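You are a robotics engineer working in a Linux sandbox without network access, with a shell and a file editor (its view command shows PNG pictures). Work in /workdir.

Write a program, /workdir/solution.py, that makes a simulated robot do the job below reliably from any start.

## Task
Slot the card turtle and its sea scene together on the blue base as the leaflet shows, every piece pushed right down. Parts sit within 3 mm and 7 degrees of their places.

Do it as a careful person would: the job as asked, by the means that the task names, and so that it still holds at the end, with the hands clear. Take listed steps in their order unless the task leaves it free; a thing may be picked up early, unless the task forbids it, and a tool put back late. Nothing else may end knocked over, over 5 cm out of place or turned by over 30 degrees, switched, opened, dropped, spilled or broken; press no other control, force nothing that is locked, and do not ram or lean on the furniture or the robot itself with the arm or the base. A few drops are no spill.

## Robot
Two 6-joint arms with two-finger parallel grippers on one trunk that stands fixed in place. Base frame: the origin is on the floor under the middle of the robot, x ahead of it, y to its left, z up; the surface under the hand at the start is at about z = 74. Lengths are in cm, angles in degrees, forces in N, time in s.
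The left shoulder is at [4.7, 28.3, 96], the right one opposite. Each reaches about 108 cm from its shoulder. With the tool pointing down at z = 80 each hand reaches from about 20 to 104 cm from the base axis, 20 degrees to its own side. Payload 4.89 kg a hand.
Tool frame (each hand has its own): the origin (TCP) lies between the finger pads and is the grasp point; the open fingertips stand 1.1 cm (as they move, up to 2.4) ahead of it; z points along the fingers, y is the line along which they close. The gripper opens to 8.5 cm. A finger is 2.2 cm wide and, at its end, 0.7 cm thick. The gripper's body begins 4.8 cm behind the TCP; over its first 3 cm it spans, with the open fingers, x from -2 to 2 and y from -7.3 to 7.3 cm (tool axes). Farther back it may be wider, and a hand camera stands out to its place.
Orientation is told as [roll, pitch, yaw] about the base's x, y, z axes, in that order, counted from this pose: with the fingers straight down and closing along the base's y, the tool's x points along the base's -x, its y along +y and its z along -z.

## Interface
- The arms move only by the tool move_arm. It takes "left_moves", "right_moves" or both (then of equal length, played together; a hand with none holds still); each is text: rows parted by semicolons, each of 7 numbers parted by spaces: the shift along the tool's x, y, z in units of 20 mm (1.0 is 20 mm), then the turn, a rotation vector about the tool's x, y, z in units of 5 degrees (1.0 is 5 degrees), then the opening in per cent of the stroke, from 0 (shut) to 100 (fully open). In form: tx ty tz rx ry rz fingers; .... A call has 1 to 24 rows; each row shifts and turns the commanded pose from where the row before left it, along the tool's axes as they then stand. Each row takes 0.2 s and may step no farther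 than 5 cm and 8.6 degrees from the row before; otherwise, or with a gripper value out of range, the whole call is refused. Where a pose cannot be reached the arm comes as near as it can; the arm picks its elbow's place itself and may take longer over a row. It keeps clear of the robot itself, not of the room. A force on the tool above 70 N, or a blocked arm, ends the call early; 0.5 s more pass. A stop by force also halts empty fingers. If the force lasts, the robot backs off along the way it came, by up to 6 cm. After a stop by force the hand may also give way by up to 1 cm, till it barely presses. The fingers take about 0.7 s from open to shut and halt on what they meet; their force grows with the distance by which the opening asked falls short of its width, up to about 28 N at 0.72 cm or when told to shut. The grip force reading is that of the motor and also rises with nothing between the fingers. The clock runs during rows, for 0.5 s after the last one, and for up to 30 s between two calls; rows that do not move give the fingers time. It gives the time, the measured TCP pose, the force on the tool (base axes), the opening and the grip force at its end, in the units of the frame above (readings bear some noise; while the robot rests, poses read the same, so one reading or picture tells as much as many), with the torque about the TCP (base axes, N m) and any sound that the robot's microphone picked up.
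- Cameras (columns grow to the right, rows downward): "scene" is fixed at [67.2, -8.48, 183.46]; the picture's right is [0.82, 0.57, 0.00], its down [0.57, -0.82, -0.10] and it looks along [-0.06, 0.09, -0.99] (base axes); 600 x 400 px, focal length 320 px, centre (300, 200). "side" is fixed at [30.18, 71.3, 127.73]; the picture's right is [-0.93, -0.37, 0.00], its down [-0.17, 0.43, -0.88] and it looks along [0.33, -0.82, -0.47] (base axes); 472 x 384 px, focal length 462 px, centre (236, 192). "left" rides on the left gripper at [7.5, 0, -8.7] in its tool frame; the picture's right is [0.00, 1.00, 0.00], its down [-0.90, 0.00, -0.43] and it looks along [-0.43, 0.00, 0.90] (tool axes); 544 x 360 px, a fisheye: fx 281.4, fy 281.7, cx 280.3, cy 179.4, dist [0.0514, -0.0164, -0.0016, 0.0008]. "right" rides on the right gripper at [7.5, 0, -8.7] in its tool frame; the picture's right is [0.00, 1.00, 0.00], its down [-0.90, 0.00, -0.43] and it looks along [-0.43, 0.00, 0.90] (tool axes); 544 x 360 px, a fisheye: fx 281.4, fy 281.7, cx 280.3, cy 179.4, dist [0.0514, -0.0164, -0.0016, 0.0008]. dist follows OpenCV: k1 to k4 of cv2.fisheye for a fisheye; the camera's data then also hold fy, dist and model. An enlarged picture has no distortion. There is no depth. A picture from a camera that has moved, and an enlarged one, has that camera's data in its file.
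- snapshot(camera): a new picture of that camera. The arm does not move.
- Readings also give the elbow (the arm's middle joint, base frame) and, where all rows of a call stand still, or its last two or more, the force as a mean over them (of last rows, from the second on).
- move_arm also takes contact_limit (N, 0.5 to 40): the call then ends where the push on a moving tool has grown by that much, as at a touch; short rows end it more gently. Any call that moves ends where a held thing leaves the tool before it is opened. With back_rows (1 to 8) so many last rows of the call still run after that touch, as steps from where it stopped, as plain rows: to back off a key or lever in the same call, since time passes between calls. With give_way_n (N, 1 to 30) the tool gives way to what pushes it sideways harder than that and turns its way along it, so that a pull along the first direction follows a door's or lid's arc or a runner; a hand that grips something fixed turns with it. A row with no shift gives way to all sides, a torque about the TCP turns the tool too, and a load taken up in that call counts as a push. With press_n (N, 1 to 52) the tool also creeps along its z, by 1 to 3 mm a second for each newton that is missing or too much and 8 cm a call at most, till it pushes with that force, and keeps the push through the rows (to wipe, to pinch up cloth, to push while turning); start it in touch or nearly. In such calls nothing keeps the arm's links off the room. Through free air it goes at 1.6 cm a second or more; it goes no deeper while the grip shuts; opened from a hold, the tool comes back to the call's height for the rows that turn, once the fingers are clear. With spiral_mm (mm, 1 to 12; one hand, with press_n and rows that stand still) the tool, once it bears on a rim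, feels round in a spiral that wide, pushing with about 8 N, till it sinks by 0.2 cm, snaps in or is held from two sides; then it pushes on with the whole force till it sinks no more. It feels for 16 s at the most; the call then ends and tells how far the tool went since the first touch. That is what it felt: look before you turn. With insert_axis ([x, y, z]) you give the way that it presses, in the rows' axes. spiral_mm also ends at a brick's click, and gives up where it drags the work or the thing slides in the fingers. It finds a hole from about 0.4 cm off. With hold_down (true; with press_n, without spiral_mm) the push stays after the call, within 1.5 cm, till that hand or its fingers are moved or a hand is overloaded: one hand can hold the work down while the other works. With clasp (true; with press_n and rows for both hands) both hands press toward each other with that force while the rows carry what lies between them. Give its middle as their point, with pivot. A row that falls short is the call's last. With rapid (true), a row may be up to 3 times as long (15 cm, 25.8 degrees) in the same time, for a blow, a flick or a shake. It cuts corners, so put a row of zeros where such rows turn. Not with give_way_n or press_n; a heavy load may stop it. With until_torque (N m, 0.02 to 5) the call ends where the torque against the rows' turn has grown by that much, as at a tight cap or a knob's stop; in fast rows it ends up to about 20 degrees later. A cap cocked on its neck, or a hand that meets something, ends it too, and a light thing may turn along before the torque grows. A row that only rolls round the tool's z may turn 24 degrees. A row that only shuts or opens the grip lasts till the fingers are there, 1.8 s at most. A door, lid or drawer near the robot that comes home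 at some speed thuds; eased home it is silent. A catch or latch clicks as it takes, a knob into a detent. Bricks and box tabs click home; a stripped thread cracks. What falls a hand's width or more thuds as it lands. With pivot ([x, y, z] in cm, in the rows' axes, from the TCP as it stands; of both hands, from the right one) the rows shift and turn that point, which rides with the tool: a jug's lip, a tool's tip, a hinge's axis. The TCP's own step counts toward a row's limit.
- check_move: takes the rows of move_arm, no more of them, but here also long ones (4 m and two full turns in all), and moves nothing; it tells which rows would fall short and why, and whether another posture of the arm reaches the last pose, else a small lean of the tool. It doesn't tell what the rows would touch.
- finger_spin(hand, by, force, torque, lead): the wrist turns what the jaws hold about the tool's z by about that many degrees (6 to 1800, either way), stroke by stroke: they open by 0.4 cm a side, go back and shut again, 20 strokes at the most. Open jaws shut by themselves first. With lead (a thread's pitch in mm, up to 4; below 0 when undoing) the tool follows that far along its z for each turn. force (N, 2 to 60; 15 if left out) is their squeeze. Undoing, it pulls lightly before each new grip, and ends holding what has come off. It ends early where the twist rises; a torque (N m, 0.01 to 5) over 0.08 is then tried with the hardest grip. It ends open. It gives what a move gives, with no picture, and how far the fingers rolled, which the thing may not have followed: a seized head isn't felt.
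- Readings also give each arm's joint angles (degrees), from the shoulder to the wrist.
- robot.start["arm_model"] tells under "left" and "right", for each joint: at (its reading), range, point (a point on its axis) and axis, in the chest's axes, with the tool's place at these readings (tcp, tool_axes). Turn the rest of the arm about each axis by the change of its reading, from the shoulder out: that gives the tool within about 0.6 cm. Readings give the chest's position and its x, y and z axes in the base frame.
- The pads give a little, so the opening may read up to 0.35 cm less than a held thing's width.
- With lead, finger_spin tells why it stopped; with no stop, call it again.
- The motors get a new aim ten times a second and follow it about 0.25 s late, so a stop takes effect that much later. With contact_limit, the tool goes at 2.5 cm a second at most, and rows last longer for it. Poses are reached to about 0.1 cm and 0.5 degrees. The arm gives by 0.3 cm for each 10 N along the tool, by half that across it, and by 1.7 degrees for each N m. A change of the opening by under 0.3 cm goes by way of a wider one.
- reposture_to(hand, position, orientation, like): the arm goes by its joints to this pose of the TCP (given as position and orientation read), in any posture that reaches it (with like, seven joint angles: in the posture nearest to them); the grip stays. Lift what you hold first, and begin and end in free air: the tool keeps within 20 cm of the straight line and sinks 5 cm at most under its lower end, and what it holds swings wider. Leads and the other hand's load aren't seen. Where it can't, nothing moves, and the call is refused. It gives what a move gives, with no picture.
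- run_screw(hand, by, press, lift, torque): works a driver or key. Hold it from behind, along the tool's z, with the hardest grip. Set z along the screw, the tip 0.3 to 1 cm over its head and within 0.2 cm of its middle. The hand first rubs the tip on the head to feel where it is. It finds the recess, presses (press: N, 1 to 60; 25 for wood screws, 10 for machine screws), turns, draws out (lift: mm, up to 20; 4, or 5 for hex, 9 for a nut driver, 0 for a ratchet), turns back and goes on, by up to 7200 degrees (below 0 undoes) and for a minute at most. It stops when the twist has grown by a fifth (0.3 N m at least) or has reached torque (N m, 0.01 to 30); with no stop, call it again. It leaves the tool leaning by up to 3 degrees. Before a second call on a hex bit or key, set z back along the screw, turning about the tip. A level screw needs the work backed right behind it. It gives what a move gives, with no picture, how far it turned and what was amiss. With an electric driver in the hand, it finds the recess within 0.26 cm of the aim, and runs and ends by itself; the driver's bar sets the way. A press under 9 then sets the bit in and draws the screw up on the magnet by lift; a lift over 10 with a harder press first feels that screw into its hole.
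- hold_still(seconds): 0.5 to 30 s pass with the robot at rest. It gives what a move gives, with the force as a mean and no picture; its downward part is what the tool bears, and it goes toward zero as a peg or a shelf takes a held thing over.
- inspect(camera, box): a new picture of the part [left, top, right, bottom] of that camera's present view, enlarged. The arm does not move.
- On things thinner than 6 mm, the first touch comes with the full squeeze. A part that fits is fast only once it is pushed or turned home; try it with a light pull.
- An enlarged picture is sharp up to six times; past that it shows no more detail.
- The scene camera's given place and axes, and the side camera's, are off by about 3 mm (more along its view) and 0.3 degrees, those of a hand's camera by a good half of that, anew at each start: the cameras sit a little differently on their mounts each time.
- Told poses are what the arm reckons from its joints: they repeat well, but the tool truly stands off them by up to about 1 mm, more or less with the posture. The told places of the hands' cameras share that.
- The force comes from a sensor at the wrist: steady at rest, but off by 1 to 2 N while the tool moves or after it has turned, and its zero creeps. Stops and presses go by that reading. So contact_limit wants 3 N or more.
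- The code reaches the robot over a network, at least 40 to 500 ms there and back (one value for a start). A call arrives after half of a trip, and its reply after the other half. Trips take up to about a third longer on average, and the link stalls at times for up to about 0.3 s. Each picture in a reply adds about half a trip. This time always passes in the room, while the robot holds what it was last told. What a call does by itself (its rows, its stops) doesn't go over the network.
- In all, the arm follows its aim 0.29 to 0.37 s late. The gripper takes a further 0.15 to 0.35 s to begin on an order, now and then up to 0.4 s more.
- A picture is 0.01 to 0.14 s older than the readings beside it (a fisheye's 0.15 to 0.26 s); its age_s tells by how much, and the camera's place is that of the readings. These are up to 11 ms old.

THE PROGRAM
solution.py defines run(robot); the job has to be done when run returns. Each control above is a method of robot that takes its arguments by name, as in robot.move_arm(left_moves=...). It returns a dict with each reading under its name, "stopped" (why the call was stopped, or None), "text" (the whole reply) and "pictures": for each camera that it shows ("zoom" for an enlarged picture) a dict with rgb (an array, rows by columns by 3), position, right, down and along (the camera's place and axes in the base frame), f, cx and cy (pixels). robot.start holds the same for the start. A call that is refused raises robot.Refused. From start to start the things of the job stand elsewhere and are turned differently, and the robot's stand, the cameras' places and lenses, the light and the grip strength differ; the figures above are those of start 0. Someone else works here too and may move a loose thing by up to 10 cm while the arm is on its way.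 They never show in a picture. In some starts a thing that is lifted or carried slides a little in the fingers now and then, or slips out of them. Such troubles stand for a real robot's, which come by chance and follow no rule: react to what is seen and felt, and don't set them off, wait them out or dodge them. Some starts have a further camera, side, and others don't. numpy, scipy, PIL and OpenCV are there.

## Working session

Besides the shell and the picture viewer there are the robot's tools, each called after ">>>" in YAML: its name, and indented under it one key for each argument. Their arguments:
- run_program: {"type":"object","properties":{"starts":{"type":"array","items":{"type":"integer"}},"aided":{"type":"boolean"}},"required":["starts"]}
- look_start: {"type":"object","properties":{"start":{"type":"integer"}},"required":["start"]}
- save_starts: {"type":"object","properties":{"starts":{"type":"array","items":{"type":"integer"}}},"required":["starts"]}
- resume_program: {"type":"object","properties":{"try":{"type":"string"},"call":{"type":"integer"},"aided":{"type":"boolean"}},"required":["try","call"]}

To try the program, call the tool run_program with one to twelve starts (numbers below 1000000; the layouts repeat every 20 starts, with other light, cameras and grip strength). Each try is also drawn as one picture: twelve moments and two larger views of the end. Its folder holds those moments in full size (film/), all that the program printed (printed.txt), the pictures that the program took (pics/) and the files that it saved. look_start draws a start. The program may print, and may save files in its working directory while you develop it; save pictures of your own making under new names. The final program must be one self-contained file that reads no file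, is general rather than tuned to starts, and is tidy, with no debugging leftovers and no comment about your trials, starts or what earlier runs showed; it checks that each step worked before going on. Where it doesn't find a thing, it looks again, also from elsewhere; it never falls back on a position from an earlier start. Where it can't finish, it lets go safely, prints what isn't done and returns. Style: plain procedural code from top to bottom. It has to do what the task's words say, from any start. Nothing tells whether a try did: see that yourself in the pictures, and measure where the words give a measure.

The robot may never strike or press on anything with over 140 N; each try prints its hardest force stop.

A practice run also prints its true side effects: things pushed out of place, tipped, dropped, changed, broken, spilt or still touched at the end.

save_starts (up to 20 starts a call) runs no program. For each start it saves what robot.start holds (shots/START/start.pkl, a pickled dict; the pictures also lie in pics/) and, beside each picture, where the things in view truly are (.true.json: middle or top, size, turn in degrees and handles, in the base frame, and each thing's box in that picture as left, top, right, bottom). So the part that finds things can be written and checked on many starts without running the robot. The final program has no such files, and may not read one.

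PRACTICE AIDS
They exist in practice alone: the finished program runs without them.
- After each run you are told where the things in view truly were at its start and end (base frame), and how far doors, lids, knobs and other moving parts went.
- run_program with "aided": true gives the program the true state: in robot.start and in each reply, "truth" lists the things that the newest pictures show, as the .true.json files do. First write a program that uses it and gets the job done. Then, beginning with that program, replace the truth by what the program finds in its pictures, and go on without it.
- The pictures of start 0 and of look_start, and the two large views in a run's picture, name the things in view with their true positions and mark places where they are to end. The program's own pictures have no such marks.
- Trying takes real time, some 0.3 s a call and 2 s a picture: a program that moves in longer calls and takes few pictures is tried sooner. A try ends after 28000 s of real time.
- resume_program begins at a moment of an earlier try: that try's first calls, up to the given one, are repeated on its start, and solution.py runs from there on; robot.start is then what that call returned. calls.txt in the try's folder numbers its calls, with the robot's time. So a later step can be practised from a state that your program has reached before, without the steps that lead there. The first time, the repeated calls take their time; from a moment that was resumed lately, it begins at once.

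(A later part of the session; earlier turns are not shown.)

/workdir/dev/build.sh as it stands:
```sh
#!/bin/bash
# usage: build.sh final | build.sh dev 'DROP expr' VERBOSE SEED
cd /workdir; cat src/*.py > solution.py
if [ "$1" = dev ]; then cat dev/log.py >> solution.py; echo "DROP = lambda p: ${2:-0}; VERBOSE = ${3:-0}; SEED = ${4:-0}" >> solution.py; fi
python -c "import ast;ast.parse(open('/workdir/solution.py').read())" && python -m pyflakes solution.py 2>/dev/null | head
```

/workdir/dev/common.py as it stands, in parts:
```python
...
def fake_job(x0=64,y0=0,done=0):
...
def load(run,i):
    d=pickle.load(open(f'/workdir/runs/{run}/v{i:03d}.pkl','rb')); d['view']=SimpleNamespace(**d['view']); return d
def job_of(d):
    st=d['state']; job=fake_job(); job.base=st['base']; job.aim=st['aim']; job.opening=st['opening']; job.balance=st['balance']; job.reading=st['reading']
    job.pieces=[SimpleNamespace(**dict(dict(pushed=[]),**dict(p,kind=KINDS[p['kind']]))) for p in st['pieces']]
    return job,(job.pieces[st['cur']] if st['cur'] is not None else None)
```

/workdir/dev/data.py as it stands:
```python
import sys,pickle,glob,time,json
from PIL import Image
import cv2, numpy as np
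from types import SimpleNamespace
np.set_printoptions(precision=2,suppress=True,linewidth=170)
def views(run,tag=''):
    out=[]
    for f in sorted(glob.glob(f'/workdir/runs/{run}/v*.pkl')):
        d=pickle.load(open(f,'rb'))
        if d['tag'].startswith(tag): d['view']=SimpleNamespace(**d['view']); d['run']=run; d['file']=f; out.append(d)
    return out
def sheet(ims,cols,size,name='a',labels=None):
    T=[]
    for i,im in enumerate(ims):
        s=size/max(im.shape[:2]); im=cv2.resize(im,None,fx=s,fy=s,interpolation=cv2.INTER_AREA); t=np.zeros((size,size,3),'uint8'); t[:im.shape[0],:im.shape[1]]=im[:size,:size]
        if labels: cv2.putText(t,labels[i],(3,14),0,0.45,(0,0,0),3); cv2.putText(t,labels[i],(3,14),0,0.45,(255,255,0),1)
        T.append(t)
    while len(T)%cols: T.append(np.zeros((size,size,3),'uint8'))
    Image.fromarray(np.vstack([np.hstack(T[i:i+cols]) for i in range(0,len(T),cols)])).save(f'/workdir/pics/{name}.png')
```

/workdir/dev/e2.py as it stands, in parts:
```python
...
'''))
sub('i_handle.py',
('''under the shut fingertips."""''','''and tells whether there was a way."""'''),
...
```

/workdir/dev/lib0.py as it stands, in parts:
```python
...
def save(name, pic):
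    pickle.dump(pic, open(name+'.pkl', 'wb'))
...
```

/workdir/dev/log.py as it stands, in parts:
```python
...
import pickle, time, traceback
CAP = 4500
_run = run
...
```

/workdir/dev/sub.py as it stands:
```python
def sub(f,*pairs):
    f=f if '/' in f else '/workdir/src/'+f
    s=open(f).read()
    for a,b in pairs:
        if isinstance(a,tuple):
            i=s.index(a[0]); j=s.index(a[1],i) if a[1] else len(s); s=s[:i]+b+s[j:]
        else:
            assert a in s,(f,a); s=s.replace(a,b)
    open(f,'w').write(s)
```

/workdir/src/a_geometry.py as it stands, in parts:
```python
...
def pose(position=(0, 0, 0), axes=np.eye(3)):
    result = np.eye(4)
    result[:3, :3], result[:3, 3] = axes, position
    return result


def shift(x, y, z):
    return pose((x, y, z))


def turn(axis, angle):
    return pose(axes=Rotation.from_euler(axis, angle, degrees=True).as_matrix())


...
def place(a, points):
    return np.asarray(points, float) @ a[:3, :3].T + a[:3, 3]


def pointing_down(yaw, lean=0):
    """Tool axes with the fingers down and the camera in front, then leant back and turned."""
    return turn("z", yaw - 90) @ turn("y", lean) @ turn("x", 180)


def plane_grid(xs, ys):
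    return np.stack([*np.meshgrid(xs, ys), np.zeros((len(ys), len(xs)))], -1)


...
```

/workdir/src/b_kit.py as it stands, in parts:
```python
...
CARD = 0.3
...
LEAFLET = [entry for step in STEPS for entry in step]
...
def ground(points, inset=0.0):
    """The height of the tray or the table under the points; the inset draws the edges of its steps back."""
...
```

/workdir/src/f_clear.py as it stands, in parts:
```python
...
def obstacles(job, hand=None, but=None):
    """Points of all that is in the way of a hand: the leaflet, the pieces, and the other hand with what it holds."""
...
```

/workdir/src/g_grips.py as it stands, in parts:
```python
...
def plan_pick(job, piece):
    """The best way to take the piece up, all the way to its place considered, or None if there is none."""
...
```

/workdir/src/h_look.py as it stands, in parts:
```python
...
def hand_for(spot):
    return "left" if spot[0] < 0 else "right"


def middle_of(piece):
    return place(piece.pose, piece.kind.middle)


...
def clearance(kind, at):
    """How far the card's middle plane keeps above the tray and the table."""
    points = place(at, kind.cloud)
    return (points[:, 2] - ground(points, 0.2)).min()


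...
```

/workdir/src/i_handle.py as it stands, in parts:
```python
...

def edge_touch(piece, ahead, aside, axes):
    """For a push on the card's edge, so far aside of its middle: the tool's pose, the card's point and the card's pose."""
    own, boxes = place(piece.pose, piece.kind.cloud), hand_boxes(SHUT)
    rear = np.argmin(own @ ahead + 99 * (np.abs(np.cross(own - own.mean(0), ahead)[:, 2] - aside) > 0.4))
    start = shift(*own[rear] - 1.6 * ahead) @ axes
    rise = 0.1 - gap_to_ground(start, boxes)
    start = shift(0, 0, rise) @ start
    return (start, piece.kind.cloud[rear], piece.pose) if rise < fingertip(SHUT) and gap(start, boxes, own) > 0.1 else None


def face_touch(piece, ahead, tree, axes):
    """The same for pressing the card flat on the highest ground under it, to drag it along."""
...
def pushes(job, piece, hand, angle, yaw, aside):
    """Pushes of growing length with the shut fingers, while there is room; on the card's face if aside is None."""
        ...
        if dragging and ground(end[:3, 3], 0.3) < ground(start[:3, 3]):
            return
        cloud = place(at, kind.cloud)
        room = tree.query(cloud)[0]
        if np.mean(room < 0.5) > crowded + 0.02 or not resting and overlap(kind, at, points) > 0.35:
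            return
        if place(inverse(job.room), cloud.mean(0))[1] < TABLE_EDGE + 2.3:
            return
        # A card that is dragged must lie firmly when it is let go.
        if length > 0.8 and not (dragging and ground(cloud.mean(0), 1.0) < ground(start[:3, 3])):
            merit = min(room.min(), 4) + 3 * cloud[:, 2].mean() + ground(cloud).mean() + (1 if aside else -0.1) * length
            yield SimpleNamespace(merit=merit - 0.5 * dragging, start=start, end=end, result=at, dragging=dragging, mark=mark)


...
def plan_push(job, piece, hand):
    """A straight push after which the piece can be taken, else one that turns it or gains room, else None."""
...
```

View /tmp/o.png

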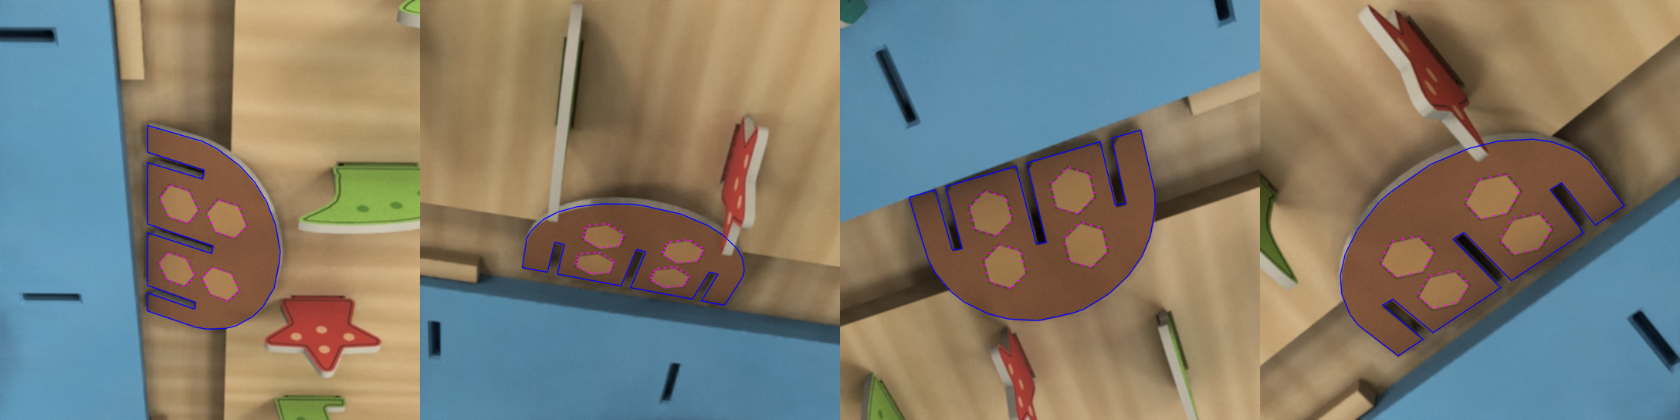

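```bash
cd /workdir; python - <<'E'
exec(open('dev/sub.py').read())
sub('i_handle.py',('''def edge_touch(''','''def lies_firmly(cloud, top):
    """Whether a flat card's middle is well between its points that rest on ground of that height."""
    borne, middle = np.float32(cloud[ground(cloud, 0.3) >= top, :2]), cloud[:, :2].mean(0)
    return len(borne) > 2 and cv2.pointPolygonTest(cv2.convexHull(borne), tuple(middle), True) > 0.7


def edge_touch('''),
('''        # A card that is dragged must lie firmly when it is let go.
        if length > 0.8 and not (dragging and ground(cloud.mean(0), 1.0) < ground(start[:3, 3])):
''','''        if length > 0.8 and (not dragging or lies_firmly(cloud, ground(start[:3, 3]))):
'''))
E
cat > dev/t_85b.py <<'E'
exec(open('/workdir/dev/common.py').read())
np.set_printoptions(precision=2,suppress=True,linewidth=200)
for i in (45,53,61,143):
    job,p=job_of(load('038_start85',i)); p.pushed=[]
    pts=obstacles(job,but=p); tree=cKDTree(pts); own=place(p.pose,p.kind.cloud)
    print(i,own.min(0),own.max(0),'room',tree.query(own)[0].min())
    for a in (0,30,-30,90,-90,180):
        t=face_touch(p,turn('z',a)[:3,0],tree,pointing_down(a))
        print('  ',a,t and t[0][:3,3],[len(list(pushes(job,p,'left',a,y,None))) for y in (0,90,180,270)])
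    r=plan_push(job,p,'left'); print(r and (r.dragging,r.start[:3,3],r.end[:3,3],place(r.result,p.kind.middle),r.merit))
    if r: p.pose=r.result; pl=plan_pick(job,p); print('   plan',pl and (pl.cost,pl.grip.width))
E
python dev/t_85b.py
```

```text
45 [-19.74  -8.75  -1.36] [-14.13  -0.14   1.22] room 1.0193395184465077
   0 [-19.2   -3.34   2.69] [1, 1, 0, 1]
   30 [-18.32  -6.77   2.69] [0, 0, 0, 0]
   -30 [-19.2   -3.34   2.69] [2, 2, 0, 2]
   90 [-17.74  -7.71   2.69] [0, 0, 0, 0]
   -90 [-18.22  -1.91   2.69] [0, 0, 0, 0]
   180 [-17.74  -7.71   2.69] [0, 0, 0, 0]
(True, array([-19.2 ,  -3.34,   2.69]), array([-17.64,  -4.24,   2.69]), array([-15.98,  -4.75,   0.15]), np.float64(0.9463687158092553))
   plan (np.float64(5.859698398359347), np.float64(5.3683995982137525))
53 [-19.42  -7.55  -1.25] [-13.55   1.06   0.92] room 1.0090655727253992
   0 [-19.    -2.84   2.69] [0, 0, 0, 0]
   30 [-18.58  -4.57   2.69] [0, 0, 0, 0]
   -30 [-19.    -2.84   2.69] [1, 1, 0, 1]
   90 [-18.    -5.52   2.69] [0, 0, 0, 0]
   -90 [-18.11  -2.22   2.69] [0, 0, 0, 0]
   180 [-17.85  -4.73   2.69] [0, 0, 0, 0]
(True, array([-18.84,  -2.06,   2.69]), array([-17.52,  -6.98,   2.69]), array([-15.51,  -7.27,   0.15]), np.float64(1.432496613059518))
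   plan (np.float64(4.5837045554389935), np.float64(5.182856998384617))
61 [-19.29  -7.84  -1.24] [-13.5    0.76   0.86] room 1.2711806305075815
   0 [-18.88  -3.22   2.69] [0, 0, 0, 0]
   30 [-18.42  -4.94   2.69] [0, 0, 0, 0]
   -30 [-18.74  -2.44   2.69] [0, 0, 0, 0]
   90 [-17.82  -5.87   2.69] [0, 0, 0, 0]
   -90 [-17.86  -1.8    2.69] [0, 0, 0, 0]
   180 [-17.82  -5.87   2.69] [0, 0, 0, 0]
(True, array([-18.74,  -2.44,   2.69]), array([-17.68,  -3.5 ,   2.69]), array([-15.92,  -3.89,   0.15]), np.float64(1.1368893509467595))
   plan (np.float64(6.610477393945507), np.float64(5.399634350591475))
143 [-19.06  -6.81  -1.33] [-13.86   1.66   0.89] room 0.9269552632953971
   0 [-18.7   -2.72   2.69] [0, 0, 0, 0]
   30 [-18.06  -4.37   2.69] [0, 0, 0, 0]
   -30 [-18.7   -2.72   2.69] [0, 0, 0, 0]
   90 [-18.06  -4.37   2.69] [0, 0, 0, 0]
   -90 [-17.92  -1.97   2.69] [0, 0, 0, 0]
   180 [-17.92  -1.97   2.69] [0, 0, 0, 0]
(True, array([-18.7 ,  -2.72,   2.69]), array([-17.64,  -3.78,   2.69]), array([-15.74,  -3.1 ,   0.15]), np.float64(0.7443973344217041))
   plan (np.float64(6.584112870616099), np.float64(5.572399787026459))
```

>>> save_starts:
  starts: [85]

```text
shots/85: start.pkl, pics/000_scene.true.json, pics/000_right.true.json, pics/000_left.true.json, pics/000_side.true.json
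```

```bash
cd /workdir; ls shots/85 | head -3; python dev/resume.py 'piece.pushed = []; print(build(job, piece))' 0 038_start85:68 038_start85:44
```

```text
pics
start.pkl
038_start85 ['324', '655.8', 's', 'inspect'] build hunt search_around 655.6
038_start85 ['228', '444.0', 's', 'inspect'] build hunt search_around 443.9
```

>>> resume_program:
  try: "038_start85"
  call: 324

```text
start 85: the program ran to its end; ended at 956 s after 120 calls; force stops 0; side effects: none; picture: runs/040_start85/film.png
truly, at the start (base frame, cm): long shell rib middle [80.6, 29.9, 79.2], turned -90.0 degrees; short shell rib middle [69.0, 29.7, 78.9], turned -90.0 degrees; short shell rib middle [69.0, -35.7, 78.9], turned -90.0 degrees; large shell arch middle [74.8, 29.7, 78.7], turned -90.0 degrees; medium shell arch middle [63.2, 30.3, 78.5], turned -90.0 degrees; medium shell arch middle [63.2, -35.3, 78.5], turned -90.0 degrees; small shell arch middle [57.4, 29.3, 78.0], turned -90.0 degrees; small shell arch middle [57.4, -34.9, 78.0], turned -90.0 degrees; turtle head middle [74.8, 18.7, 78.9], turned -90.0 degrees; turtle tail middle [57.4, -26.3, 77.4], turned -90.0 degrees; large flipper middle [63.2, 19.0, 77.6], turned -90.0 degrees; large flipper middle [74.8, -28.5, 77.6], turned -90.0 degrees; small flipper middle [57.4, 20.3, 77.2], turned -90.0 degrees; small flipper middle [63.2, -25.0, 77.2], turned -90.0 degrees; seaweed frond middle [80.6, 16.7, 80.7], turned -90.0 degrees; seaweed frond middle [80.6, -25.3, 80.7], turned -90.0 degrees
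truly, at the end (base frame, cm): long shell rib middle [68.9, -3.0, 79.2], turned -89.0 degrees; short shell rib middle [71.9, -3.1, 78.9], turned -89.0 degrees; short shell rib middle [65.9, -3.0, 78.9], turned -89.0 degrees; large shell arch middle [68.9, -3.0, 79.7], turned 179.0 degrees; medium shell arch middle [68.8, -0.3, 79.5], turned -1.0 degrees; medium shell arch middle [68.9, -5.7, 79.5], turned -1.0 degrees; small shell arch middle [68.8, 2.4, 79.0], turned 0.0 degrees; small shell arch middle [57.4, -34.9, 78.0], turned -90.0 degrees; turtle head middle [74.8, 18.7, 78.9], turned -90.0 degrees; turtle tail middle [57.4, -26.4, 77.4], turned -90.0 degrees; large flipper middle [63.2, 19.1, 77.6], turned -90.0 degrees; large flipper middle [74.8, -28.5, 77.6], turned -90.0 degrees; small flipper middle [57.4, 20.3, 77.2], turned -90.0 degrees; small flipper middle [63.2, -25.0, 77.2], turned -90.0 degrees; seaweed frond middle [80.6, 16.7, 80.7], turned -90.0 degrees; seaweed frond middle [80.6, -25.3, 80.7], turned -90.0 degrees
...........................................................................................................................................................................................................................................................................................................................................................................................................................................................................................................................................................................................................................................................................................................................................................................................................................................................................................................................................................................................................................................................................................................................................................................................................................................................................................................................................................................................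........................................................................................................................................................................................................................................................................................................................................................................................................................................................................................................................................................................................................................................................................................................................................................................................................................................................................................................................................................................................................................................................................................................................................................................................................
```

```bash
cd /workdir; grep -v "^\.\.\.\." runs/040_start85/printed.txt | sed -e 's/(array(//; s/  */ /g' | cut -c1-170 | head -40
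```

```text
 656 == small arch [-5.4 0. ] v0 real 0
 662 base [0.07 0.07]
 678 search [-16.68 -2.35 1. ] v3 q 0.86 s 0.62 mid [-16.59 -2.41 -0.18] at [-14.19 -2.61 -1.39] u[-0.07 -1. 0.02] n[-0.45 0.01 -0.89] []
 706 search [-16.59 -2.41 -0.18] v7 q 1.52 s 1.13 mid [-16.56 -2.45 -0.2 ] at [-14.09 -2.62 -1.28] u[-0.06 -1. 0.02] n[-0.4 0. -0.92] []
 706 plan None
 706 push_free
 706 push (True, array([-18.68, -2.71, 2.69]), array([-17.62, -3.77, 2.69]), array([-15.73, -3.09, 0.15]), array([ 0., 0., -1.]))
 721 drv [-18.69 -2.71 3.27] [0.6, -0.2, 0.2] 0.0 
 724 drv [-18.7 -2.73 2.54] [0.1, 0.3, 0.0] 0.0 stopped in row 10 (left hand): the force on the to
 727 drv [-17.56 -3.88 2.53] [0.0, 1.9, 4.1] 0.0 
 728 drv [-17.57 -3.85 2.98] [-0.5, 0.2, -0.9] 0.0 
 730 drv [-17.58 -3.78 10.99] [0.0, -0.3, -0.3] 0.0 
 733 base [0.12 0.02]
 751 search [-15.73 -3.09 1. ] v11 q 0.90 s 0.76 mid [-16.01 -3. 0.02] at [-13.31 -3.19 0.02] u[ 0.07 1. -0. ] n[0. 0. 1.] []
 779 search [-16.01 -3. 0.02] v15 q 1.60 s 1.38 mid [-15.94 -3.05 0.08] at [-13.25 -3.21 0.08] u[ 0.06 1. -0. ] n[-0. 0. 1.] []
 779 plan left cost 6.62 width 5.4 depth 0.15 lean 0 tip [-0.6 2.7 -0.45] ax [ 0. 0. -1.] open 6.8
 801 took [-0.04 -0. 0.13 -0.11 -0.01 0.09] 5.4 [-0.3, -1.0, 1.9]
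 804 meet [-25.27 5.88 9.33] lean 45 taker tip [ 2.68 2.29 -0. ] [-0.26 -0.97 -0. ]
 844 handed over
 874 pressed left 2.47 False [-0.48 -0.08 -2.43 -0.21 -0.02 -0.19]
 874 fit observe small arch [-0.01 0.02 -0. 0. -0. -0.21] q 0.53 s 0.36 v17
 876 off ['build', 'insert'] right [-5.48 3.34 13.54] [ 0.04 0.03 0.47 0. -0. -0. ]
 900 pressed left 2.42 True [-0.62 -0.09 -2.35 -0.6 0.11 -0.86]
 900 fit observe small arch [ 0. 0. -0. -0. -0. -0.55] q 0.52 s 0.34 v19
 926 pressed left 2.18 True [-0.75 -0.37 -2.05 -0.48 -0.27 -4.14]
 926 fit observe small arch [-0.02 0.03 0. 0. -0. -0.45] q 0.61 s 0.41 v21
True
Not in place: small arch, small arch, head, tail, large flipper, small flipper, large flipper, small flipper, sign, seaweed, seaweed, coral, starfish, fish
real 476.25440669059753
```

```bash
cd /workdir; cat > dev/t_gully.py <<'E'
exec(open('/workdir/dev/common.py').read())
import time,collections
np.set_printoptions(precision=2,suppress=True,linewidth=200)
seed=int(sys.argv[1]); T0=time.time(); stats=collections.Counter()
def case(k):
    rng=np.random.default_rng(seed*1000+k)
    while True:
        i=int(rng.integers(20)); job=fake_job(64,0,i); p=job.pieces[i]; s=np.sign(p.pose[0,3])
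        c=np.array([s*rng.uniform(13,18),rng.uniform(-11,11),0]); R=turn('z',rng.uniform(0,360))@turn('x',rng.choice([0,180]))@shift(*-p.kind.middle)
        Ts=[shift(*c)@turn('y',a)@R for a in range(-45,46)]; Ts=[shift(0,0,CARD/2-clearance(p.kind,T))@T for T in Ts]
        h=np.array([place(T,p.kind.middle)[2] for T in Ts]); j=45
        while 0<j<90 and min(h[j-1],h[j+1])<h[j]-1e-6: j+=1 if h[j+1]<h[j-1] else -1
        if j in (0,90) or abs(j-45)<5 and h[j]>0: continue
        if cKDTree(obstacles(job,but=p)).query(place(Ts[j],p.kind.cloud))[0].min()<0.35: continue
        p.pose=Ts[j]; p.standing=False; p.home=None; return job,p,i
for k in ([int(a) for a in sys.argv[3:]] or range(999)):
    if time.time()-T0>float(sys.argv[2]): break
    job,p,i=case(k); first=p.pose; hist=''
    for n in range(7):
        if plan_pick(job,p): break
        r=plan_push(job,p,hand_for(middle_of(p)))
        if r is None: n=-1; break
        p.pushed.append(r.mark); p.pose=r.result; hist+='d' if r.dragging else 'p'
    else: n=-2
    stats[n]+=1
    if n<0 or n>2: print(k,LEAFLET[i],n,hist,place(first,p.kind.middle),first[:3,2],'->',middle_of(p),p.pose[:3,2],flush=True)
print(stats)
E
(OMP_NUM_THREADS=1 timeout 330 python -u dev/t_gully.py 1 200 > /tmp/c0 2>&1 &  OMP_NUM_THREADS=1 timeout 330 python -u dev/t_gully.py 2 200 > /tmp/c1 2>&1; wait); cat /tmp/c0 /tmp/c1 | cut -c1-200
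```

```text
16 ('large flipper', -4.6, -7.3) -1  [-15.21  -3.22  -0.6 ] [-0.37  0.    0.93] -> [-15.21  -3.22  -0.6 ] [-0.37  0.    0.93]
44 ('starfish', -10.8, -10.1) -1  [-16.24   5.7   -0.35] [0.39 0.   0.92] -> [-16.24   5.7   -0.35] [0.39 0.   0.92]
45 ('small flipper', 5, 7.3) -1 pp [15.68 -0.44 -1.13] [-0.12  0.    0.99] -> [15.68 -4.94 -1.13] [-0.12  0.    0.99]
73 ('small flipper', 5, -7.3) -1  [-15.33   5.26  -1.11] [-0.12  0.    0.99] -> [-15.33   5.26  -1.11] [-0.12  0.    0.99]
77 ('coral', 0.4, -10.1) -1 p [16.73  9.09 -0.32] [ 0.56  0.   -0.83] -> [16.24  8.31 -0.49] [ 0.47  0.   -0.88]
85 ('small flipper', 5, 7.3) -1 p [15.29  4.68 -1.35] [-0.  0. -1.] -> [15.29  5.58 -1.35] [-0.  0. -1.]
Counter({0: 91, 1: 7, -1: 6})
5 ('large flipper', -4.6, -7.3) -1 p [-15.83  -3.26  -0.53] [0.37 0.   0.93] -> [-15.83  -5.06  -0.53] [0.37 0.   0.93]
10 ('tail', 9.6, 0) -1  [15.49  5.53 -1.35] [-0. -0. -1.] -> [15.49  5.53 -1.35] [-0. -0. -1.]
54 ('small flipper', 5, -7.3) -1 p [-15.41  -4.57  -1.35] [-0. -0. -1.] -> [-15.41  -5.47  -1.35] [-0. -0. -1.]
69 ('tail', 9.6, 0) -1  [15.85  0.64 -0.93] [ 0.29 -0.   -0.96] -> [15.85  0.64 -0.93] [ 0.29 -0.   -0.96]
74 ('tail', 9.6, 0) -1 p [14.62  4.91 -0.61] [-0.5   0.   -0.87] -> [16.03  9.84 -0.77] [-0.39  0.   -0.92]
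Counter({0: 82, 1: 11, -1: 5})
```

```bash
cd /workdir; cat > dev/t_gully2.py <<'E'
src=open('/workdir/dev/t_gully.py').read(); import sys; sys.argv=['',1,1]; exec(src[:src.index('for k in (')])
from PIL import Image
ims=[]
for seed,k in ((1,16),(1,44),(1,73),(2,10),(2,69),(1,85)):
    job,p,i=case(k); tree=cKDTree(obstacles(job,but=p)); own=place(p.pose,p.kind.cloud); s=np.sign(own[0,0])
    print(seed,k,p.kind.name,own.min(0),own.max(0))
    for aside in (-1.3,0,1.3,None):
        ok=[(a,y) for a in range(0,360,15) for y in (0,90) if (face_touch(p,turn('z',a)[:3,0],tree,pointing_down(a+y)) if aside is None else edge_touch(p,turn('z',a)[:3,0],aside,pointing_down(a+y)))]
        print('   ',aside,len(ok),sum(len(list(pushes(job,p,hand_for(own[0]),a,y,aside))) for a,y in ok))
    g=plane_grid(np.arange(s*15.4-5,s*15.4+5,.04),np.arange(12,-12,-.04)); im=np.uint8(np.dstack([200+ground(g)*60]*3))
    for q in job.pieces:
        o=place(q.pose,q.kind.outline); cv2.polylines(im,[np.int32(np.c_[(o[:,0]-s*15.4+5)/.04,(12-o[:,1])/.04])],True,(255,0,0) if q is p else (0,0,255),2)
    ims.append(im[:,:250])
Image.fromarray(np.hstack(ims)).resize((1125,450)).save('/tmp/o.png')
E
python dev/t_gully2.py
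```

```text
1 16 large flipper [-17.07  -6.31  -1.35] [-12.8   -0.66   0.38]
    -1.3 7 0
    0 16 0
    1.3 14 0
    None 0 0
1 44 starfish [-18.57   3.58  -1.34] [-13.9    7.84   0.64]
    -1.3 6 0
    0 8 0
    1.3 12 0
    None 0 0
1 73 small flipper [-17.3    3.53  -1.35] [-13.4    6.53  -0.87]
    -1.3 1 0
    0 1 0
    1.3 0 0
    None 0 0
2 10 tail [14.09  3.32 -1.35] [17.31  7.39 -1.35]
    -1.3 1 0
    0 2 0
    1.3 0 0
    None 0 0
2 69 tail [14.46 -1.6  -1.35] [17.4   2.63 -0.45]
    -1.3 0 0
    0 0 0
    1.3 0 0
    None 0 0
1 85 small flipper [13.53  2.86 -1.35] [17.03  6.42 -1.35]
    -1.3 0 0
    0 1 1
    1.3 1 0
    None 0 0
```

```bash
cd /workdir; sed -i 's/^CAP = 4500/CAP = 3500/' dev/log.py; dev/build.sh dev '0.2' 0 23; tail -1 solution.py
```

```text
DROP = lambda p: 0.2; VERBOSE = 0; SEED = 23
```

>>> run_program:
  starts: [87,88,89,90,91,92,93,94,95,96,97,98]

```text
start 87: the program ran to its end; ended at 2100 s after 960 calls; force stops 0; side effects: none; picture: runs/041_start87/film.png
truly, at the start (base frame, cm): long shell rib middle [75.6, 34.9, 79.2], turned -90.0 degrees; short shell rib middle [64.0, 34.7, 78.9], turned -90.0 degrees; short shell rib middle [64.0, -30.7, 78.9], turned -90.0 degrees; large shell arch middle [69.8, 34.7, 78.7], turned -90.0 degrees; medium shell arch middle [58.2, 35.3, 78.5], turned -90.0 degrees; medium shell arch middle [58.2, -30.3, 78.5], turned -90.0 degrees; small shell arch middle [52.4, 34.3, 78.0], turned -90.0 degrees; small shell arch middle [52.4, -29.9, 78.0], turned -90.0 degrees; turtle head middle [69.8, 23.7, 78.9], turned -90.0 degrees; turtle tail middle [52.4, -21.3, 77.4], turned -90.0 degrees; large flipper middle [58.2, 24.0, 77.6], turned -90.0 degrees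; large flipper middle [69.8, -23.5, 77.6], turned -90.0 degrees; small flipper middle [52.4, 25.3, 77.2], turned -90.0 degrees; small flipper middle [58.2, -20.0, 77.2], turned -90.0 degrees; seaweed frond middle [75.6, 21.7, 80.7], turned -90.0 degrees; seaweed frond middle [75.6, -20.3, 80.7], turned -90.0 degrees
truly, at the end (base frame, cm): long shell rib middle [64.0, 2.1, 79.2], turned -91.0 degrees; short shell rib middle [61.0, 2.1, 78.9], turned -91.0 degrees; short shell rib middle [67.0, 2.1, 78.9], turned -91.0 degrees; large shell arch middle [64.0, 2.0, 79.7], turned -180.0 degrees; medium shell arch middle [64.0, 4.7, 79.5], turned -180.0 degrees; medium shell arch middle [63.9, -0.7, 79.5], turned -180.0 degrees; small shell arch middle [64.0, 7.4, 79.0], turned -180.0 degrees; small shell arch middle [63.9, -3.3, 79.0], turned 0.0 degrees; turtle head middle [64.0, 12.6, 78.9], turned -90.0 degrees; turtle tail middle [64.0, -7.7, 77.4], turned -90.0 degrees; large flipper middle [56.7, 6.5, 77.6], turned -90.0 degrees; large flipper middle [69.9, -1.6, 78.3], turned -96.0 degrees; small flipper middle [56.7, -3.1, 77.2], turned -90.0 degrees; small flipper middle [58.2, -20.0, 77.2], turned -90.0 degrees; seaweed frond middle [75.6, 21.7, 80.7], turned -90.0 degrees; seaweed frond middle [75.6, -20.3, 80.7], turned -90.0 degrees
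................................................................................................................................................................................................................................................................................................................................................................................................................................................................................................................................................................................................................................................................................................................................................................................................................................................................................................................................................................................................................................................................................................................................................................................................................................................................................................................................................................................................................................................................................................................................................................................................................................................................................................................................................................................................................................................................................................................................................................................................................................................................................................................................................................................................................................................................................................................................................................................................................................................................................................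...................................................................................................

start 88: the program ran to its end; ended at 1223 s after 613 calls; force stops 0; side effects: none; picture: runs/041_start88/film.png
truly, at the start (base frame, cm): long shell rib middle [80.6, 34.9, 79.2], turned -90.0 degrees; short shell rib middle [69.0, 34.7, 78.9], turned -90.0 degrees; short shell rib middle [69.0, -30.7, 78.9], turned -90.0 degrees; large shell arch middle [74.8, 34.7, 78.7], turned -90.0 degrees; medium shell arch middle [63.2, 35.3, 78.5], turned -90.0 degrees; medium shell arch middle [63.2, -30.3, 78.5], turned -90.0 degrees; small shell arch middle [57.4, 34.3, 78.0], turned -90.0 degrees; small shell arch middle [57.4, -29.9, 78.0], turned -90.0 degrees; turtle head middle [74.8, 23.7, 78.9], turned -90.0 degrees; turtle tail middle [57.4, -21.3, 77.4], turned -90.0 degrees; large flipper middle [63.2, 24.0, 77.6], turned -90.0 degrees; large flipper middle [74.8, -23.5, 77.6], turned -90.0 degrees; small flipper middle [57.4, 25.3, 77.2], turned -90.0 degrees; small flipper middle [63.2, -20.0, 77.2], turned -90.0 degrees; seaweed frond middle [80.6, 21.7, 80.7], turned -90.0 degrees; seaweed frond middle [80.6, -20.3, 80.7], turned -90.0 degrees
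truly, at the end (base frame, cm): long shell rib middle [69.0, 2.1, 79.2], turned -89.0 degrees; short shell rib middle [66.0, 2.1, 78.9], turned -89.0 degrees; short shell rib middle [72.0, 2.1, 78.9], turned -89.0 degrees; large shell arch middle [69.1, 2.1, 79.7], turned -180.0 degrees; medium shell arch middle [69.0, 4.8, 79.5], turned -180.0 degrees; medium shell arch middle [69.1, -0.6, 79.5], turned 0.0 degrees; small shell arch middle [69.0, 7.5, 79.0], turned 0.0 degrees; small shell arch middle [69.1, -3.3, 79.0], turned 0.0 degrees; turtle head middle [69.0, 12.6, 78.9], turned -90.0 degrees; turtle tail middle [69.0, -7.7, 77.4], turned -90.0 degrees; large flipper middle [61.7, 6.5, 77.6], turned -90.0 degrees; large flipper middle [76.3, 6.5, 77.6], turned -90.0 degrees; small flipper middle [61.7, -3.0, 77.2], turned -90.0 degrees; small flipper middle [76.4, -3.1, 77.2], turned -90.0 degrees; seaweed frond middle [79.1, 12.8, 80.7], turned -90.0 degrees; seaweed frond middle [79.2, -8.7, 80.7], turned -90.0 degrees
.......................................................................................................................................................................................................................................................................................................................................................................................................................................................................................................................................................................................................................................................................................................................................................................................................................................................................................................................................................................................................................................................................................................................................................................................................................................................................................................................................................................................................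............................................................................................................................................................................................................................................................................................................................................................................................................................................................................................................................................................................................................................................................................................................................................................................................................................................................................................................................................................................................................................................................................................................................................................................................

start 89: the program ran to its end; ended at 1220 s after 671 calls; force stops 0; side effects: none; picture: runs/041_start89/film.png
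truly, at the start (base frame, cm): long shell rib middle [70.6, 39.9, 79.2], turned -90.0 degrees; short shell rib middle [59.0, 39.7, 78.9], turned -90.0 degrees; short shell rib middle [59.0, -25.7, 78.9], turned -90.0 degrees; large shell arch middle [64.8, 39.7, 78.7], turned -90.0 degrees; medium shell arch middle [53.2, 40.3, 78.5], turned -90.0 degrees; medium shell arch middle [53.2, -25.3, 78.5], turned -90.0 degrees; small shell arch middle [47.4, 39.3, 78.0], turned -90.0 degrees; small shell arch middle [47.4, -24.9, 78.0], turned -90.0 degrees; turtle head middle [64.8, 28.7, 78.9], turned -90.0 degrees; turtle tail middle [47.4, -16.3, 77.4], turned -90.0 degrees; large flipper middle [53.2, 29.0, 77.6], turned -90.0 degrees; large flipper middle [64.8, -18.5, 77.6], turned -90.0 degrees; small flipper middle [47.4, 30.3, 77.2], turned -90.0 degrees; small flipper middle [53.2, -15.0, 77.2], turned -90.0 degrees; seaweed frond middle [70.6, 26.7, 80.7], turned -90.0 degrees; seaweed frond middle [70.6, -15.3, 80.7], turned -90.0 degrees
truly, at the end (base frame, cm): long shell rib middle [59.0, 7.0, 79.2], turned -90.0 degrees; short shell rib middle [62.0, 7.0, 78.9], turned -90.0 degrees; short shell rib middle [56.0, 7.0, 78.9], turned -90.0 degrees; large shell arch middle [59.1, 7.0, 79.7], turned 0.0 degrees; medium shell arch middle [59.1, 9.7, 79.5], turned 0.0 degrees; medium shell arch middle [59.1, 4.3, 79.5], turned 0.0 degrees; small shell arch middle [59.0, 12.4, 79.0], turned 0.0 degrees; small shell arch middle [59.1, 1.6, 79.0], turned 180.0 degrees; turtle head middle [59.0, 17.7, 78.9], turned -90.0 degrees; turtle tail middle [59.0, -2.7, 77.4], turned -90.0 degrees; large flipper middle [51.7, 11.5, 77.6], turned -90.0 degrees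; large flipper middle [66.3, 11.5, 77.6], turned -90.0 degrees; small flipper middle [51.7, 1.9, 77.2], turned -90.0 degrees; small flipper middle [66.3, 1.9, 77.2], turned -90.0 degrees; seaweed frond middle [69.1, 17.9, 80.7], turned -90.0 degrees; seaweed frond middle [69.1, -3.8, 80.7], turned -90.0 degrees
......................................................................................................................................................................................................................................................................................................................................................................................................................................................................................................................................................................................................................................................................................................................................................................................................................................................................................................................................................................................................................................................................................................................................................................................................................................................................................................................................................................................................................................................................................................................................................................................................................................................................................................................................................................................................................................................................................................................................................................................................................................................................................................................................................................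.............................................................................................................................................................................................................................................................................................................................................................................................................................

start 90: the program ran to its end; ended at 1580 s after 759 calls; force stops 0; side effects: none; picture: runs/041_start90/film.png
truly, at the start (base frame, cm): long shell rib middle [85.6, 34.9, 79.2], turned -90.0 degrees; short shell rib middle [74.0, 34.7, 78.9], turned -90.0 degrees; short shell rib middle [74.0, -30.7, 78.9], turned -90.0 degrees; large shell arch middle [79.8, 34.7, 78.7], turned -90.0 degrees; medium shell arch middle [68.2, 35.3, 78.5], turned -90.0 degrees; medium shell arch middle [68.2, -30.3, 78.5], turned -90.0 degrees; small shell arch middle [62.4, 34.3, 78.0], turned -90.0 degrees; small shell arch middle [62.4, -29.9, 78.0], turned -90.0 degrees; turtle head middle [79.8, 23.7, 78.9], turned -90.0 degrees; turtle tail middle [62.4, -21.3, 77.4], turned -90.0 degrees; large flipper middle [68.2, 24.0, 77.6], turned -90.0 degrees; large flipper middle [79.8, -23.5, 77.6], turned -90.0 degrees; small flipper middle [62.4, 25.3, 77.2], turned -90.0 degrees; small flipper middle [68.2, -20.0, 77.2], turned -90.0 degrees; seaweed frond middle [85.6, 21.7, 80.7], turned -90.0 degrees; seaweed frond middle [85.6, -20.3, 80.7], turned -90.0 degrees
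truly, at the end (base frame, cm): long shell rib middle [73.9, 2.1, 79.2], turned -91.0 degrees; short shell rib middle [76.9, 2.1, 78.9], turned -91.0 degrees; short shell rib middle [70.9, 2.1, 78.9], turned -91.0 degrees; large shell arch middle [73.9, 2.0, 79.7], turned 0.0 degrees; medium shell arch middle [74.0, 4.7, 79.5], turned 0.0 degrees; medium shell arch middle [73.9, -0.6, 79.5], turned 0.0 degrees; small shell arch middle [74.0, 7.4, 79.0], turned 0.0 degrees; small shell arch middle [73.8, -3.3, 79.0], turned 180.0 degrees; turtle head middle [74.0, 12.6, 78.9], turned -90.0 degrees; turtle tail middle [73.9, -7.7, 77.4], turned -90.0 degrees; large flipper middle [66.7, 6.5, 77.6], turned -90.0 degrees; large flipper middle [81.2, 6.5, 77.6], turned -90.0 degrees; small flipper middle [66.6, -3.1, 77.2], turned -90.0 degrees; small flipper middle [81.2, -3.1, 77.2], turned -90.0 degrees; seaweed frond middle [84.1, 12.8, 80.7], turned -90.0 degrees; seaweed frond middle [84.0, -8.8, 80.7], turned -90.0 degrees
...........................................................................................................................................................................................................................................................................................................................................................................................................................................................................................................................................................................................................................................................................................................................................................................................................................................................................................................................................................................................................................................................................................................................................................................................................................................................................................................................................................................................................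........................................................................................................................................................................................................................................................................................................................................................................................................................................................................................................................................................................................................................................................................................................................................................................................................................................................................................................................................................................................................................................................................................................................................................................................

start 91: the program ran to its end; ended at 1794 s after 886 calls; force stops 1, the hardest at 70 N; side effects: none; picture: runs/041_start91/film.png
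truly, at the start (base frame, cm): long shell rib middle [75.6, 29.9, 79.2], turned -90.0 degrees; short shell rib middle [64.0, 29.7, 78.9], turned -90.0 degrees; short shell rib middle [64.0, -35.7, 78.9], turned -90.0 degrees; large shell arch middle [69.8, 29.7, 78.7], turned -90.0 degrees; medium shell arch middle [58.2, 30.3, 78.5], turned -90.0 degrees; medium shell arch middle [58.2, -35.3, 78.5], turned -90.0 degrees; small shell arch middle [52.4, 29.3, 78.0], turned -90.0 degrees; small shell arch middle [52.4, -34.9, 78.0], turned -90.0 degrees; turtle head middle [69.8, 18.7, 78.9], turned -90.0 degrees; turtle tail middle [52.4, -26.3, 77.4], turned -90.0 degrees; large flipper middle [58.2, 19.1, 77.6], turned -90.0 degrees; large flipper middle [69.8, -28.4, 77.6], turned -90.0 degrees; small flipper middle [52.4, 20.3, 77.2], turned -90.0 degrees; small flipper middle [58.2, -25.0, 77.2], turned -90.0 degrees; seaweed frond middle [75.6, 16.7, 80.7], turned -90.0 degrees; seaweed frond middle [75.6, -25.3, 80.7], turned -90.0 degrees
truly, at the end (base frame, cm): long shell rib middle [64.0, -3.0, 79.2], turned -90.0 degrees; short shell rib middle [61.0, -3.0, 78.9], turned -90.0 degrees; short shell rib middle [67.0, -3.0, 78.9], turned -90.0 degrees; large shell arch middle [64.0, -3.0, 79.7], turned 0.0 degrees; medium shell arch middle [64.0, -0.3, 79.5], turned -180.0 degrees; medium shell arch middle [64.0, -5.7, 79.5], turned -180.0 degrees; small shell arch middle [64.0, 2.4, 79.0], turned 0.0 degrees; small shell arch middle [64.0, -8.5, 79.0], turned 0.0 degrees; turtle head middle [64.0, 7.6, 78.9], turned -89.0 degrees; turtle tail middle [64.0, -12.7, 77.4], turned -90.0 degrees; large flipper middle [56.7, 1.5, 77.6], turned -90.0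 degrees; large flipper middle [71.3, 1.5, 77.6], turned -90.0 degrees; small flipper middle [56.7, -8.2, 77.2], turned -90.0 degrees; small flipper middle [71.3, -8.1, 77.2], turned -90.0 degrees; seaweed frond middle [74.1, 7.8, 80.7], turned -90.0 degrees; seaweed frond middle [74.1, -13.7, 80.7], turned -90.0 degrees
.............................................................................................................................................................................................................................................................................................................................................................................................................................................................................................................................................................................................................................................................................................................................................................................................................................................................................................................................................................................................................................................................................................................................................................................................................................................................................................................................................................................................................................................................................................................................................................................................................................................................................................................................................................................................................................................................................................................................................................................................................................................................................................................................................................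......................................................................................................................................................................................................................................................................................................................................................................................................................................

start 92: the program ran to its end; ended at 1723 s after 863 calls; force stops 0; side effects: none; picture: runs/041_start92/film.png
truly, at the start (base frame, cm): long shell rib middle [80.6, 24.9, 79.2], turned -90.0 degrees; short shell rib middle [69.0, 24.7, 78.9], turned -90.0 degrees; short shell rib middle [69.0, -40.7, 78.9], turned -90.0 degrees; large shell arch middle [74.8, 24.7, 78.7], turned -90.0 degrees; medium shell arch middle [63.2, 25.3, 78.5], turned -90.0 degrees; medium shell arch middle [63.2, -40.3, 78.5], turned -90.0 degrees; small shell arch middle [57.4, 24.3, 78.0], turned -90.0 degrees; small shell arch middle [57.4, -39.9, 78.0], turned -90.0 degrees; turtle head middle [74.8, 13.7, 78.9], turned -90.0 degrees; turtle tail middle [57.4, -31.3, 77.4], turned -90.0 degrees; large flipper middle [63.2, 14.0, 77.6], turned -90.0 degrees; large flipper middle [74.8, -33.5, 77.6], turned -90.0 degrees; small flipper middle [57.4, 15.3, 77.2], turned -90.0 degrees; small flipper middle [63.2, -30.0, 77.2], turned -90.0 degrees; seaweed frond middle [80.6, 11.7, 80.7], turned -90.0 degrees; seaweed frond middle [80.6, -30.3, 80.7], turned -90.0 degrees
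truly, at the end (base frame, cm): long shell rib middle [69.1, -8.0, 79.2], turned -90.0 degrees; short shell rib middle [72.0, -7.9, 78.9], turned -90.0 degrees; short shell rib middle [66.1, -8.0, 78.9], turned -90.0 degrees; large shell arch middle [69.0, -8.0, 79.7], turned 0.0 degrees; medium shell arch middle [69.0, -5.3, 79.5], turned 0.0 degrees; medium shell arch middle [69.0, -10.6, 79.5], turned 0.0 degrees; small shell arch middle [69.0, -2.6, 79.0], turned -180.0 degrees; small shell arch middle [69.1, -13.4, 79.0], turned -179.0 degrees; turtle head middle [69.0, 2.6, 78.9], turned -89.0 degrees; turtle tail middle [69.1, -17.7, 77.4], turned -90.0 degrees; large flipper middle [61.7, -3.6, 77.6], turned -90.0 degrees; large flipper middle [76.3, -3.5, 77.6], turned -89.0 degrees; small flipper middle [61.7, -13.1, 77.2], turned -90.0 degrees; small flipper middle [76.4, -13.0, 77.2], turned -90.0 degrees; seaweed frond middle [79.1, 2.8, 80.7], turned -90.0 degrees; seaweed frond middle [79.1, -18.8, 80.7], turned -90.0 degrees
...........................................................................................................................................................................................................................................................................................................................................................................................................................................................................................................................................................................................................................................................................................................................................................................................................................................................................................................................................................................................................................................................................................................................................................................................................................................................................................................................................................................................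........................................................................................................................................................................................................................................................................................................................................................................................................................................................................................................................................................................................................................................................................................................................................................................................................................................................................................................................................................................................................................................................................................................................................................................................................

start 93: the program ran to its end; ended at 1302 s after 664 calls; force stops 0; side effects: none; picture: runs/041_start93/film.png
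truly, at the start (base frame, cm): long shell rib middle [80.6, 39.9, 79.2], turned -90.0 degrees; short shell rib middle [69.0, 39.7, 78.9], turned -90.0 degrees; short shell rib middle [69.0, -25.7, 78.9], turned -90.0 degrees; large shell arch middle [74.8, 39.7, 78.7], turned -90.0 degrees; medium shell arch middle [63.2, 40.3, 78.5], turned -90.0 degrees; medium shell arch middle [63.2, -25.3, 78.5], turned -90.0 degrees; small shell arch middle [57.4, 39.3, 78.0], turned -90.0 degrees; small shell arch middle [57.4, -24.9, 78.0], turned -90.0 degrees; turtle head middle [74.8, 28.7, 78.9], turned -90.0 degrees; turtle tail middle [57.4, -16.3, 77.4], turned -90.0 degrees; large flipper middle [63.2, 29.0, 77.6], turned -90.0 degrees; large flipper middle [74.8, -18.5, 77.6], turned -90.0 degrees; small flipper middle [57.4, 30.3, 77.2], turned -90.0 degrees; small flipper middle [63.2, -15.0, 77.2], turned -90.0 degrees; seaweed frond middle [80.6, 26.7, 80.7], turned -90.0 degrees; seaweed frond middle [80.6, -15.3, 80.7], turned -90.0 degrees
truly, at the end (base frame, cm): long shell rib middle [69.0, 7.1, 79.2], turned -89.0 degrees; short shell rib middle [72.0, 7.1, 78.9], turned -90.0 degrees; short shell rib middle [66.0, 7.0, 78.9], turned 91.0 degrees; large shell arch middle [69.0, 7.0, 79.7], turned 0.0 degrees; medium shell arch middle [69.0, 9.7, 79.5], turned -180.0 degrees; medium shell arch middle [69.0, 4.3, 79.5], turned 0.0 degrees; small shell arch middle [69.0, 12.4, 79.0], turned 0.0 degrees; small shell arch middle [69.1, 1.6, 79.0], turned 0.0 degrees; turtle head middle [69.0, 17.6, 78.9], turned -90.0 degrees; turtle tail middle [69.0, -2.7, 77.4], turned -90.0 degrees; large flipper middle [61.7, 11.5, 77.6], turned -90.0 degrees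; large flipper middle [76.3, 11.5, 77.6], turned -90.0 degrees; small flipper middle [61.7, 1.9, 77.2], turned -90.0 degrees; small flipper middle [76.3, 1.9, 77.2], turned -90.0 degrees; seaweed frond middle [79.1, 17.8, 80.7], turned -90.0 degrees; seaweed frond middle [79.1, -3.8, 80.7], turned -90.0 degrees
......................................................................................................................................................................................................................................................................................................................................................................................................................................................................................................................................................................................................................................................................................................................................................................................................................................................................................................................................................................................................................................................................................................................................................................................................................................................................................................................................................................................................................................................................................................................................................................................................................................................................................................................................................................................................................................................................................................................................................................................................................................................................................................................................................................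.............................................................................................................................................................................................................................................................................................................................................................................................................................

start 94: the program ran to its end; ended at 1874 s after 880 calls; force stops 0; side effects: none; picture: runs/041_start94/film.png
truly, at the start (base frame, cm): long shell rib middle [80.6, 29.9, 79.2], turned -90.0 degrees; short shell rib middle [69.0, 29.7, 78.9], turned -90.0 degrees; short shell rib middle [69.0, -35.7, 78.9], turned -90.0 degrees; large shell arch middle [74.8, 29.7, 78.7], turned -90.0 degrees; medium shell arch middle [63.2, 30.3, 78.5], turned -90.0 degrees; medium shell arch middle [63.2, -35.3, 78.5], turned -90.0 degrees; small shell arch middle [57.4, 29.3, 78.0], turned -90.0 degrees; small shell arch middle [57.4, -34.9, 78.0], turned -90.0 degrees; turtle head middle [74.8, 18.7, 78.9], turned -90.0 degrees; turtle tail middle [57.4, -26.3, 77.4], turned -90.0 degrees; large flipper middle [63.2, 19.0, 77.6], turned -90.0 degrees; large flipper middle [74.8, -28.5, 77.6], turned -90.0 degrees; small flipper middle [57.4, 20.3, 77.2], turned -90.0 degrees; small flipper middle [63.2, -25.0, 77.2], turned -90.0 degrees; seaweed frond middle [80.6, 16.7, 80.7], turned -90.0 degrees; seaweed frond middle [80.6, -25.3, 80.7], turned -90.0 degrees
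truly, at the end (base frame, cm): long shell rib middle [69.0, -3.0, 79.2], turned -90.0 degrees; short shell rib middle [72.0, -3.0, 78.9], turned -90.0 degrees; short shell rib middle [66.0, -3.0, 78.9], turned -90.0 degrees; large shell arch middle [69.0, -3.0, 79.7], turned -180.0 degrees; medium shell arch middle [69.0, -0.3, 79.5], turned 0.0 degrees; medium shell arch middle [69.0, -5.7, 79.5], turned -180.0 degrees; small shell arch middle [68.9, 2.4, 79.0], turned 0.0 degrees; small shell arch middle [69.0, -8.4, 79.0], turned 0.0 degrees; turtle head middle [68.9, 7.6, 78.9], turned -90.0 degrees; turtle tail middle [68.9, -12.7, 77.4], turned -90.0 degrees; large flipper middle [61.6, 1.5, 77.6], turned -90.0 degrees; large flipper middle [76.2, 1.5, 77.6], turned -90.0 degrees; small flipper middle [61.6, -8.1, 77.2], turned -90.0 degrees; small flipper middle [76.2, -8.1, 77.2], turned -90.0 degrees; seaweed frond middle [79.0, 7.8, 80.7], turned -90.0 degrees; seaweed frond middle [79.0, -13.7, 80.7], turned -90.0 degrees
..................................................................................................................................................................................................................................................................................................................................................................................................................................................................................................................................................................................................................................................................................................................................................................................................................................................................................................................................................................................................................................................................................................................................................................................................................................................................................................................................................................................................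.................................................................................................................................................................................................................................................................................................................................................................................................................................................................................................................................................................................................................................................................................................................................................................................................................................................................................................................................................................................................................................................................................................................................................................................................

start 95: the program ran to its end; ended at 2087 s after 968 calls; force stops 0; side effects: none; picture: runs/041_start95/film.png
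truly, at the start (base frame, cm): long shell rib middle [75.6, 29.9, 79.2], turned -90.0 degrees; short shell rib middle [64.0, 29.7, 78.9], turned -90.0 degrees; short shell rib middle [64.0, -35.7, 78.9], turned -90.0 degrees; large shell arch middle [69.8, 29.7, 78.7], turned -90.0 degrees; medium shell arch middle [58.2, 30.3, 78.5], turned -90.0 degrees; medium shell arch middle [58.2, -35.3, 78.5], turned -90.0 degrees; small shell arch middle [52.4, 29.3, 78.0], turned -90.0 degrees; small shell arch middle [52.4, -34.9, 78.0], turned -90.0 degrees; turtle head middle [69.8, 18.7, 78.9], turned -90.0 degrees; turtle tail middle [52.4, -26.3, 77.4], turned -90.0 degrees; large flipper middle [58.2, 19.1, 77.6], turned -90.0 degrees; large flipper middle [69.8, -28.4, 77.6], turned -90.0 degrees; small flipper middle [52.4, 20.3, 77.2], turned -90.0 degrees; small flipper middle [58.2, -25.0, 77.2], turned -90.0 degrees; seaweed frond middle [75.6, 16.7, 80.7], turned -90.0 degrees; seaweed frond middle [75.6, -25.3, 80.7], turned -90.0 degrees
truly, at the end (base frame, cm): long shell rib middle [63.9, -3.0, 79.2], turned -91.0 degrees; short shell rib middle [66.9, -2.9, 78.9], turned -91.0 degrees; short shell rib middle [60.9, -3.0, 78.9], turned -91.0 degrees; large shell arch middle [63.9, -2.9, 79.7], turned 0.0 degrees; medium shell arch middle [63.9, -0.2, 79.5], turned -180.0 degrees; medium shell arch middle [63.9, -5.7, 79.5], turned -180.0 degrees; small shell arch middle [64.0, 2.5, 79.0], turned 0.0 degrees; small shell arch middle [63.8, -8.4, 79.0], turned 1.0 degrees; turtle head middle [63.9, 7.7, 78.9], turned -90.0 degrees; turtle tail middle [63.9, -12.7, 77.4], turned -90.0 degrees; large flipper middle [56.6, 1.5, 77.6], turned -90.0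 degrees; large flipper middle [71.2, 1.5, 77.6], turned -90.0 degrees; small flipper middle [56.6, -8.1, 77.2], turned -90.0 degrees; small flipper middle [65.3, -10.5, 76.4], turned 162.0 degrees; seaweed frond middle [75.6, 16.7, 80.7], turned -90.0 degrees; seaweed frond middle [75.6, -25.3, 80.7], turned -90.0 degrees
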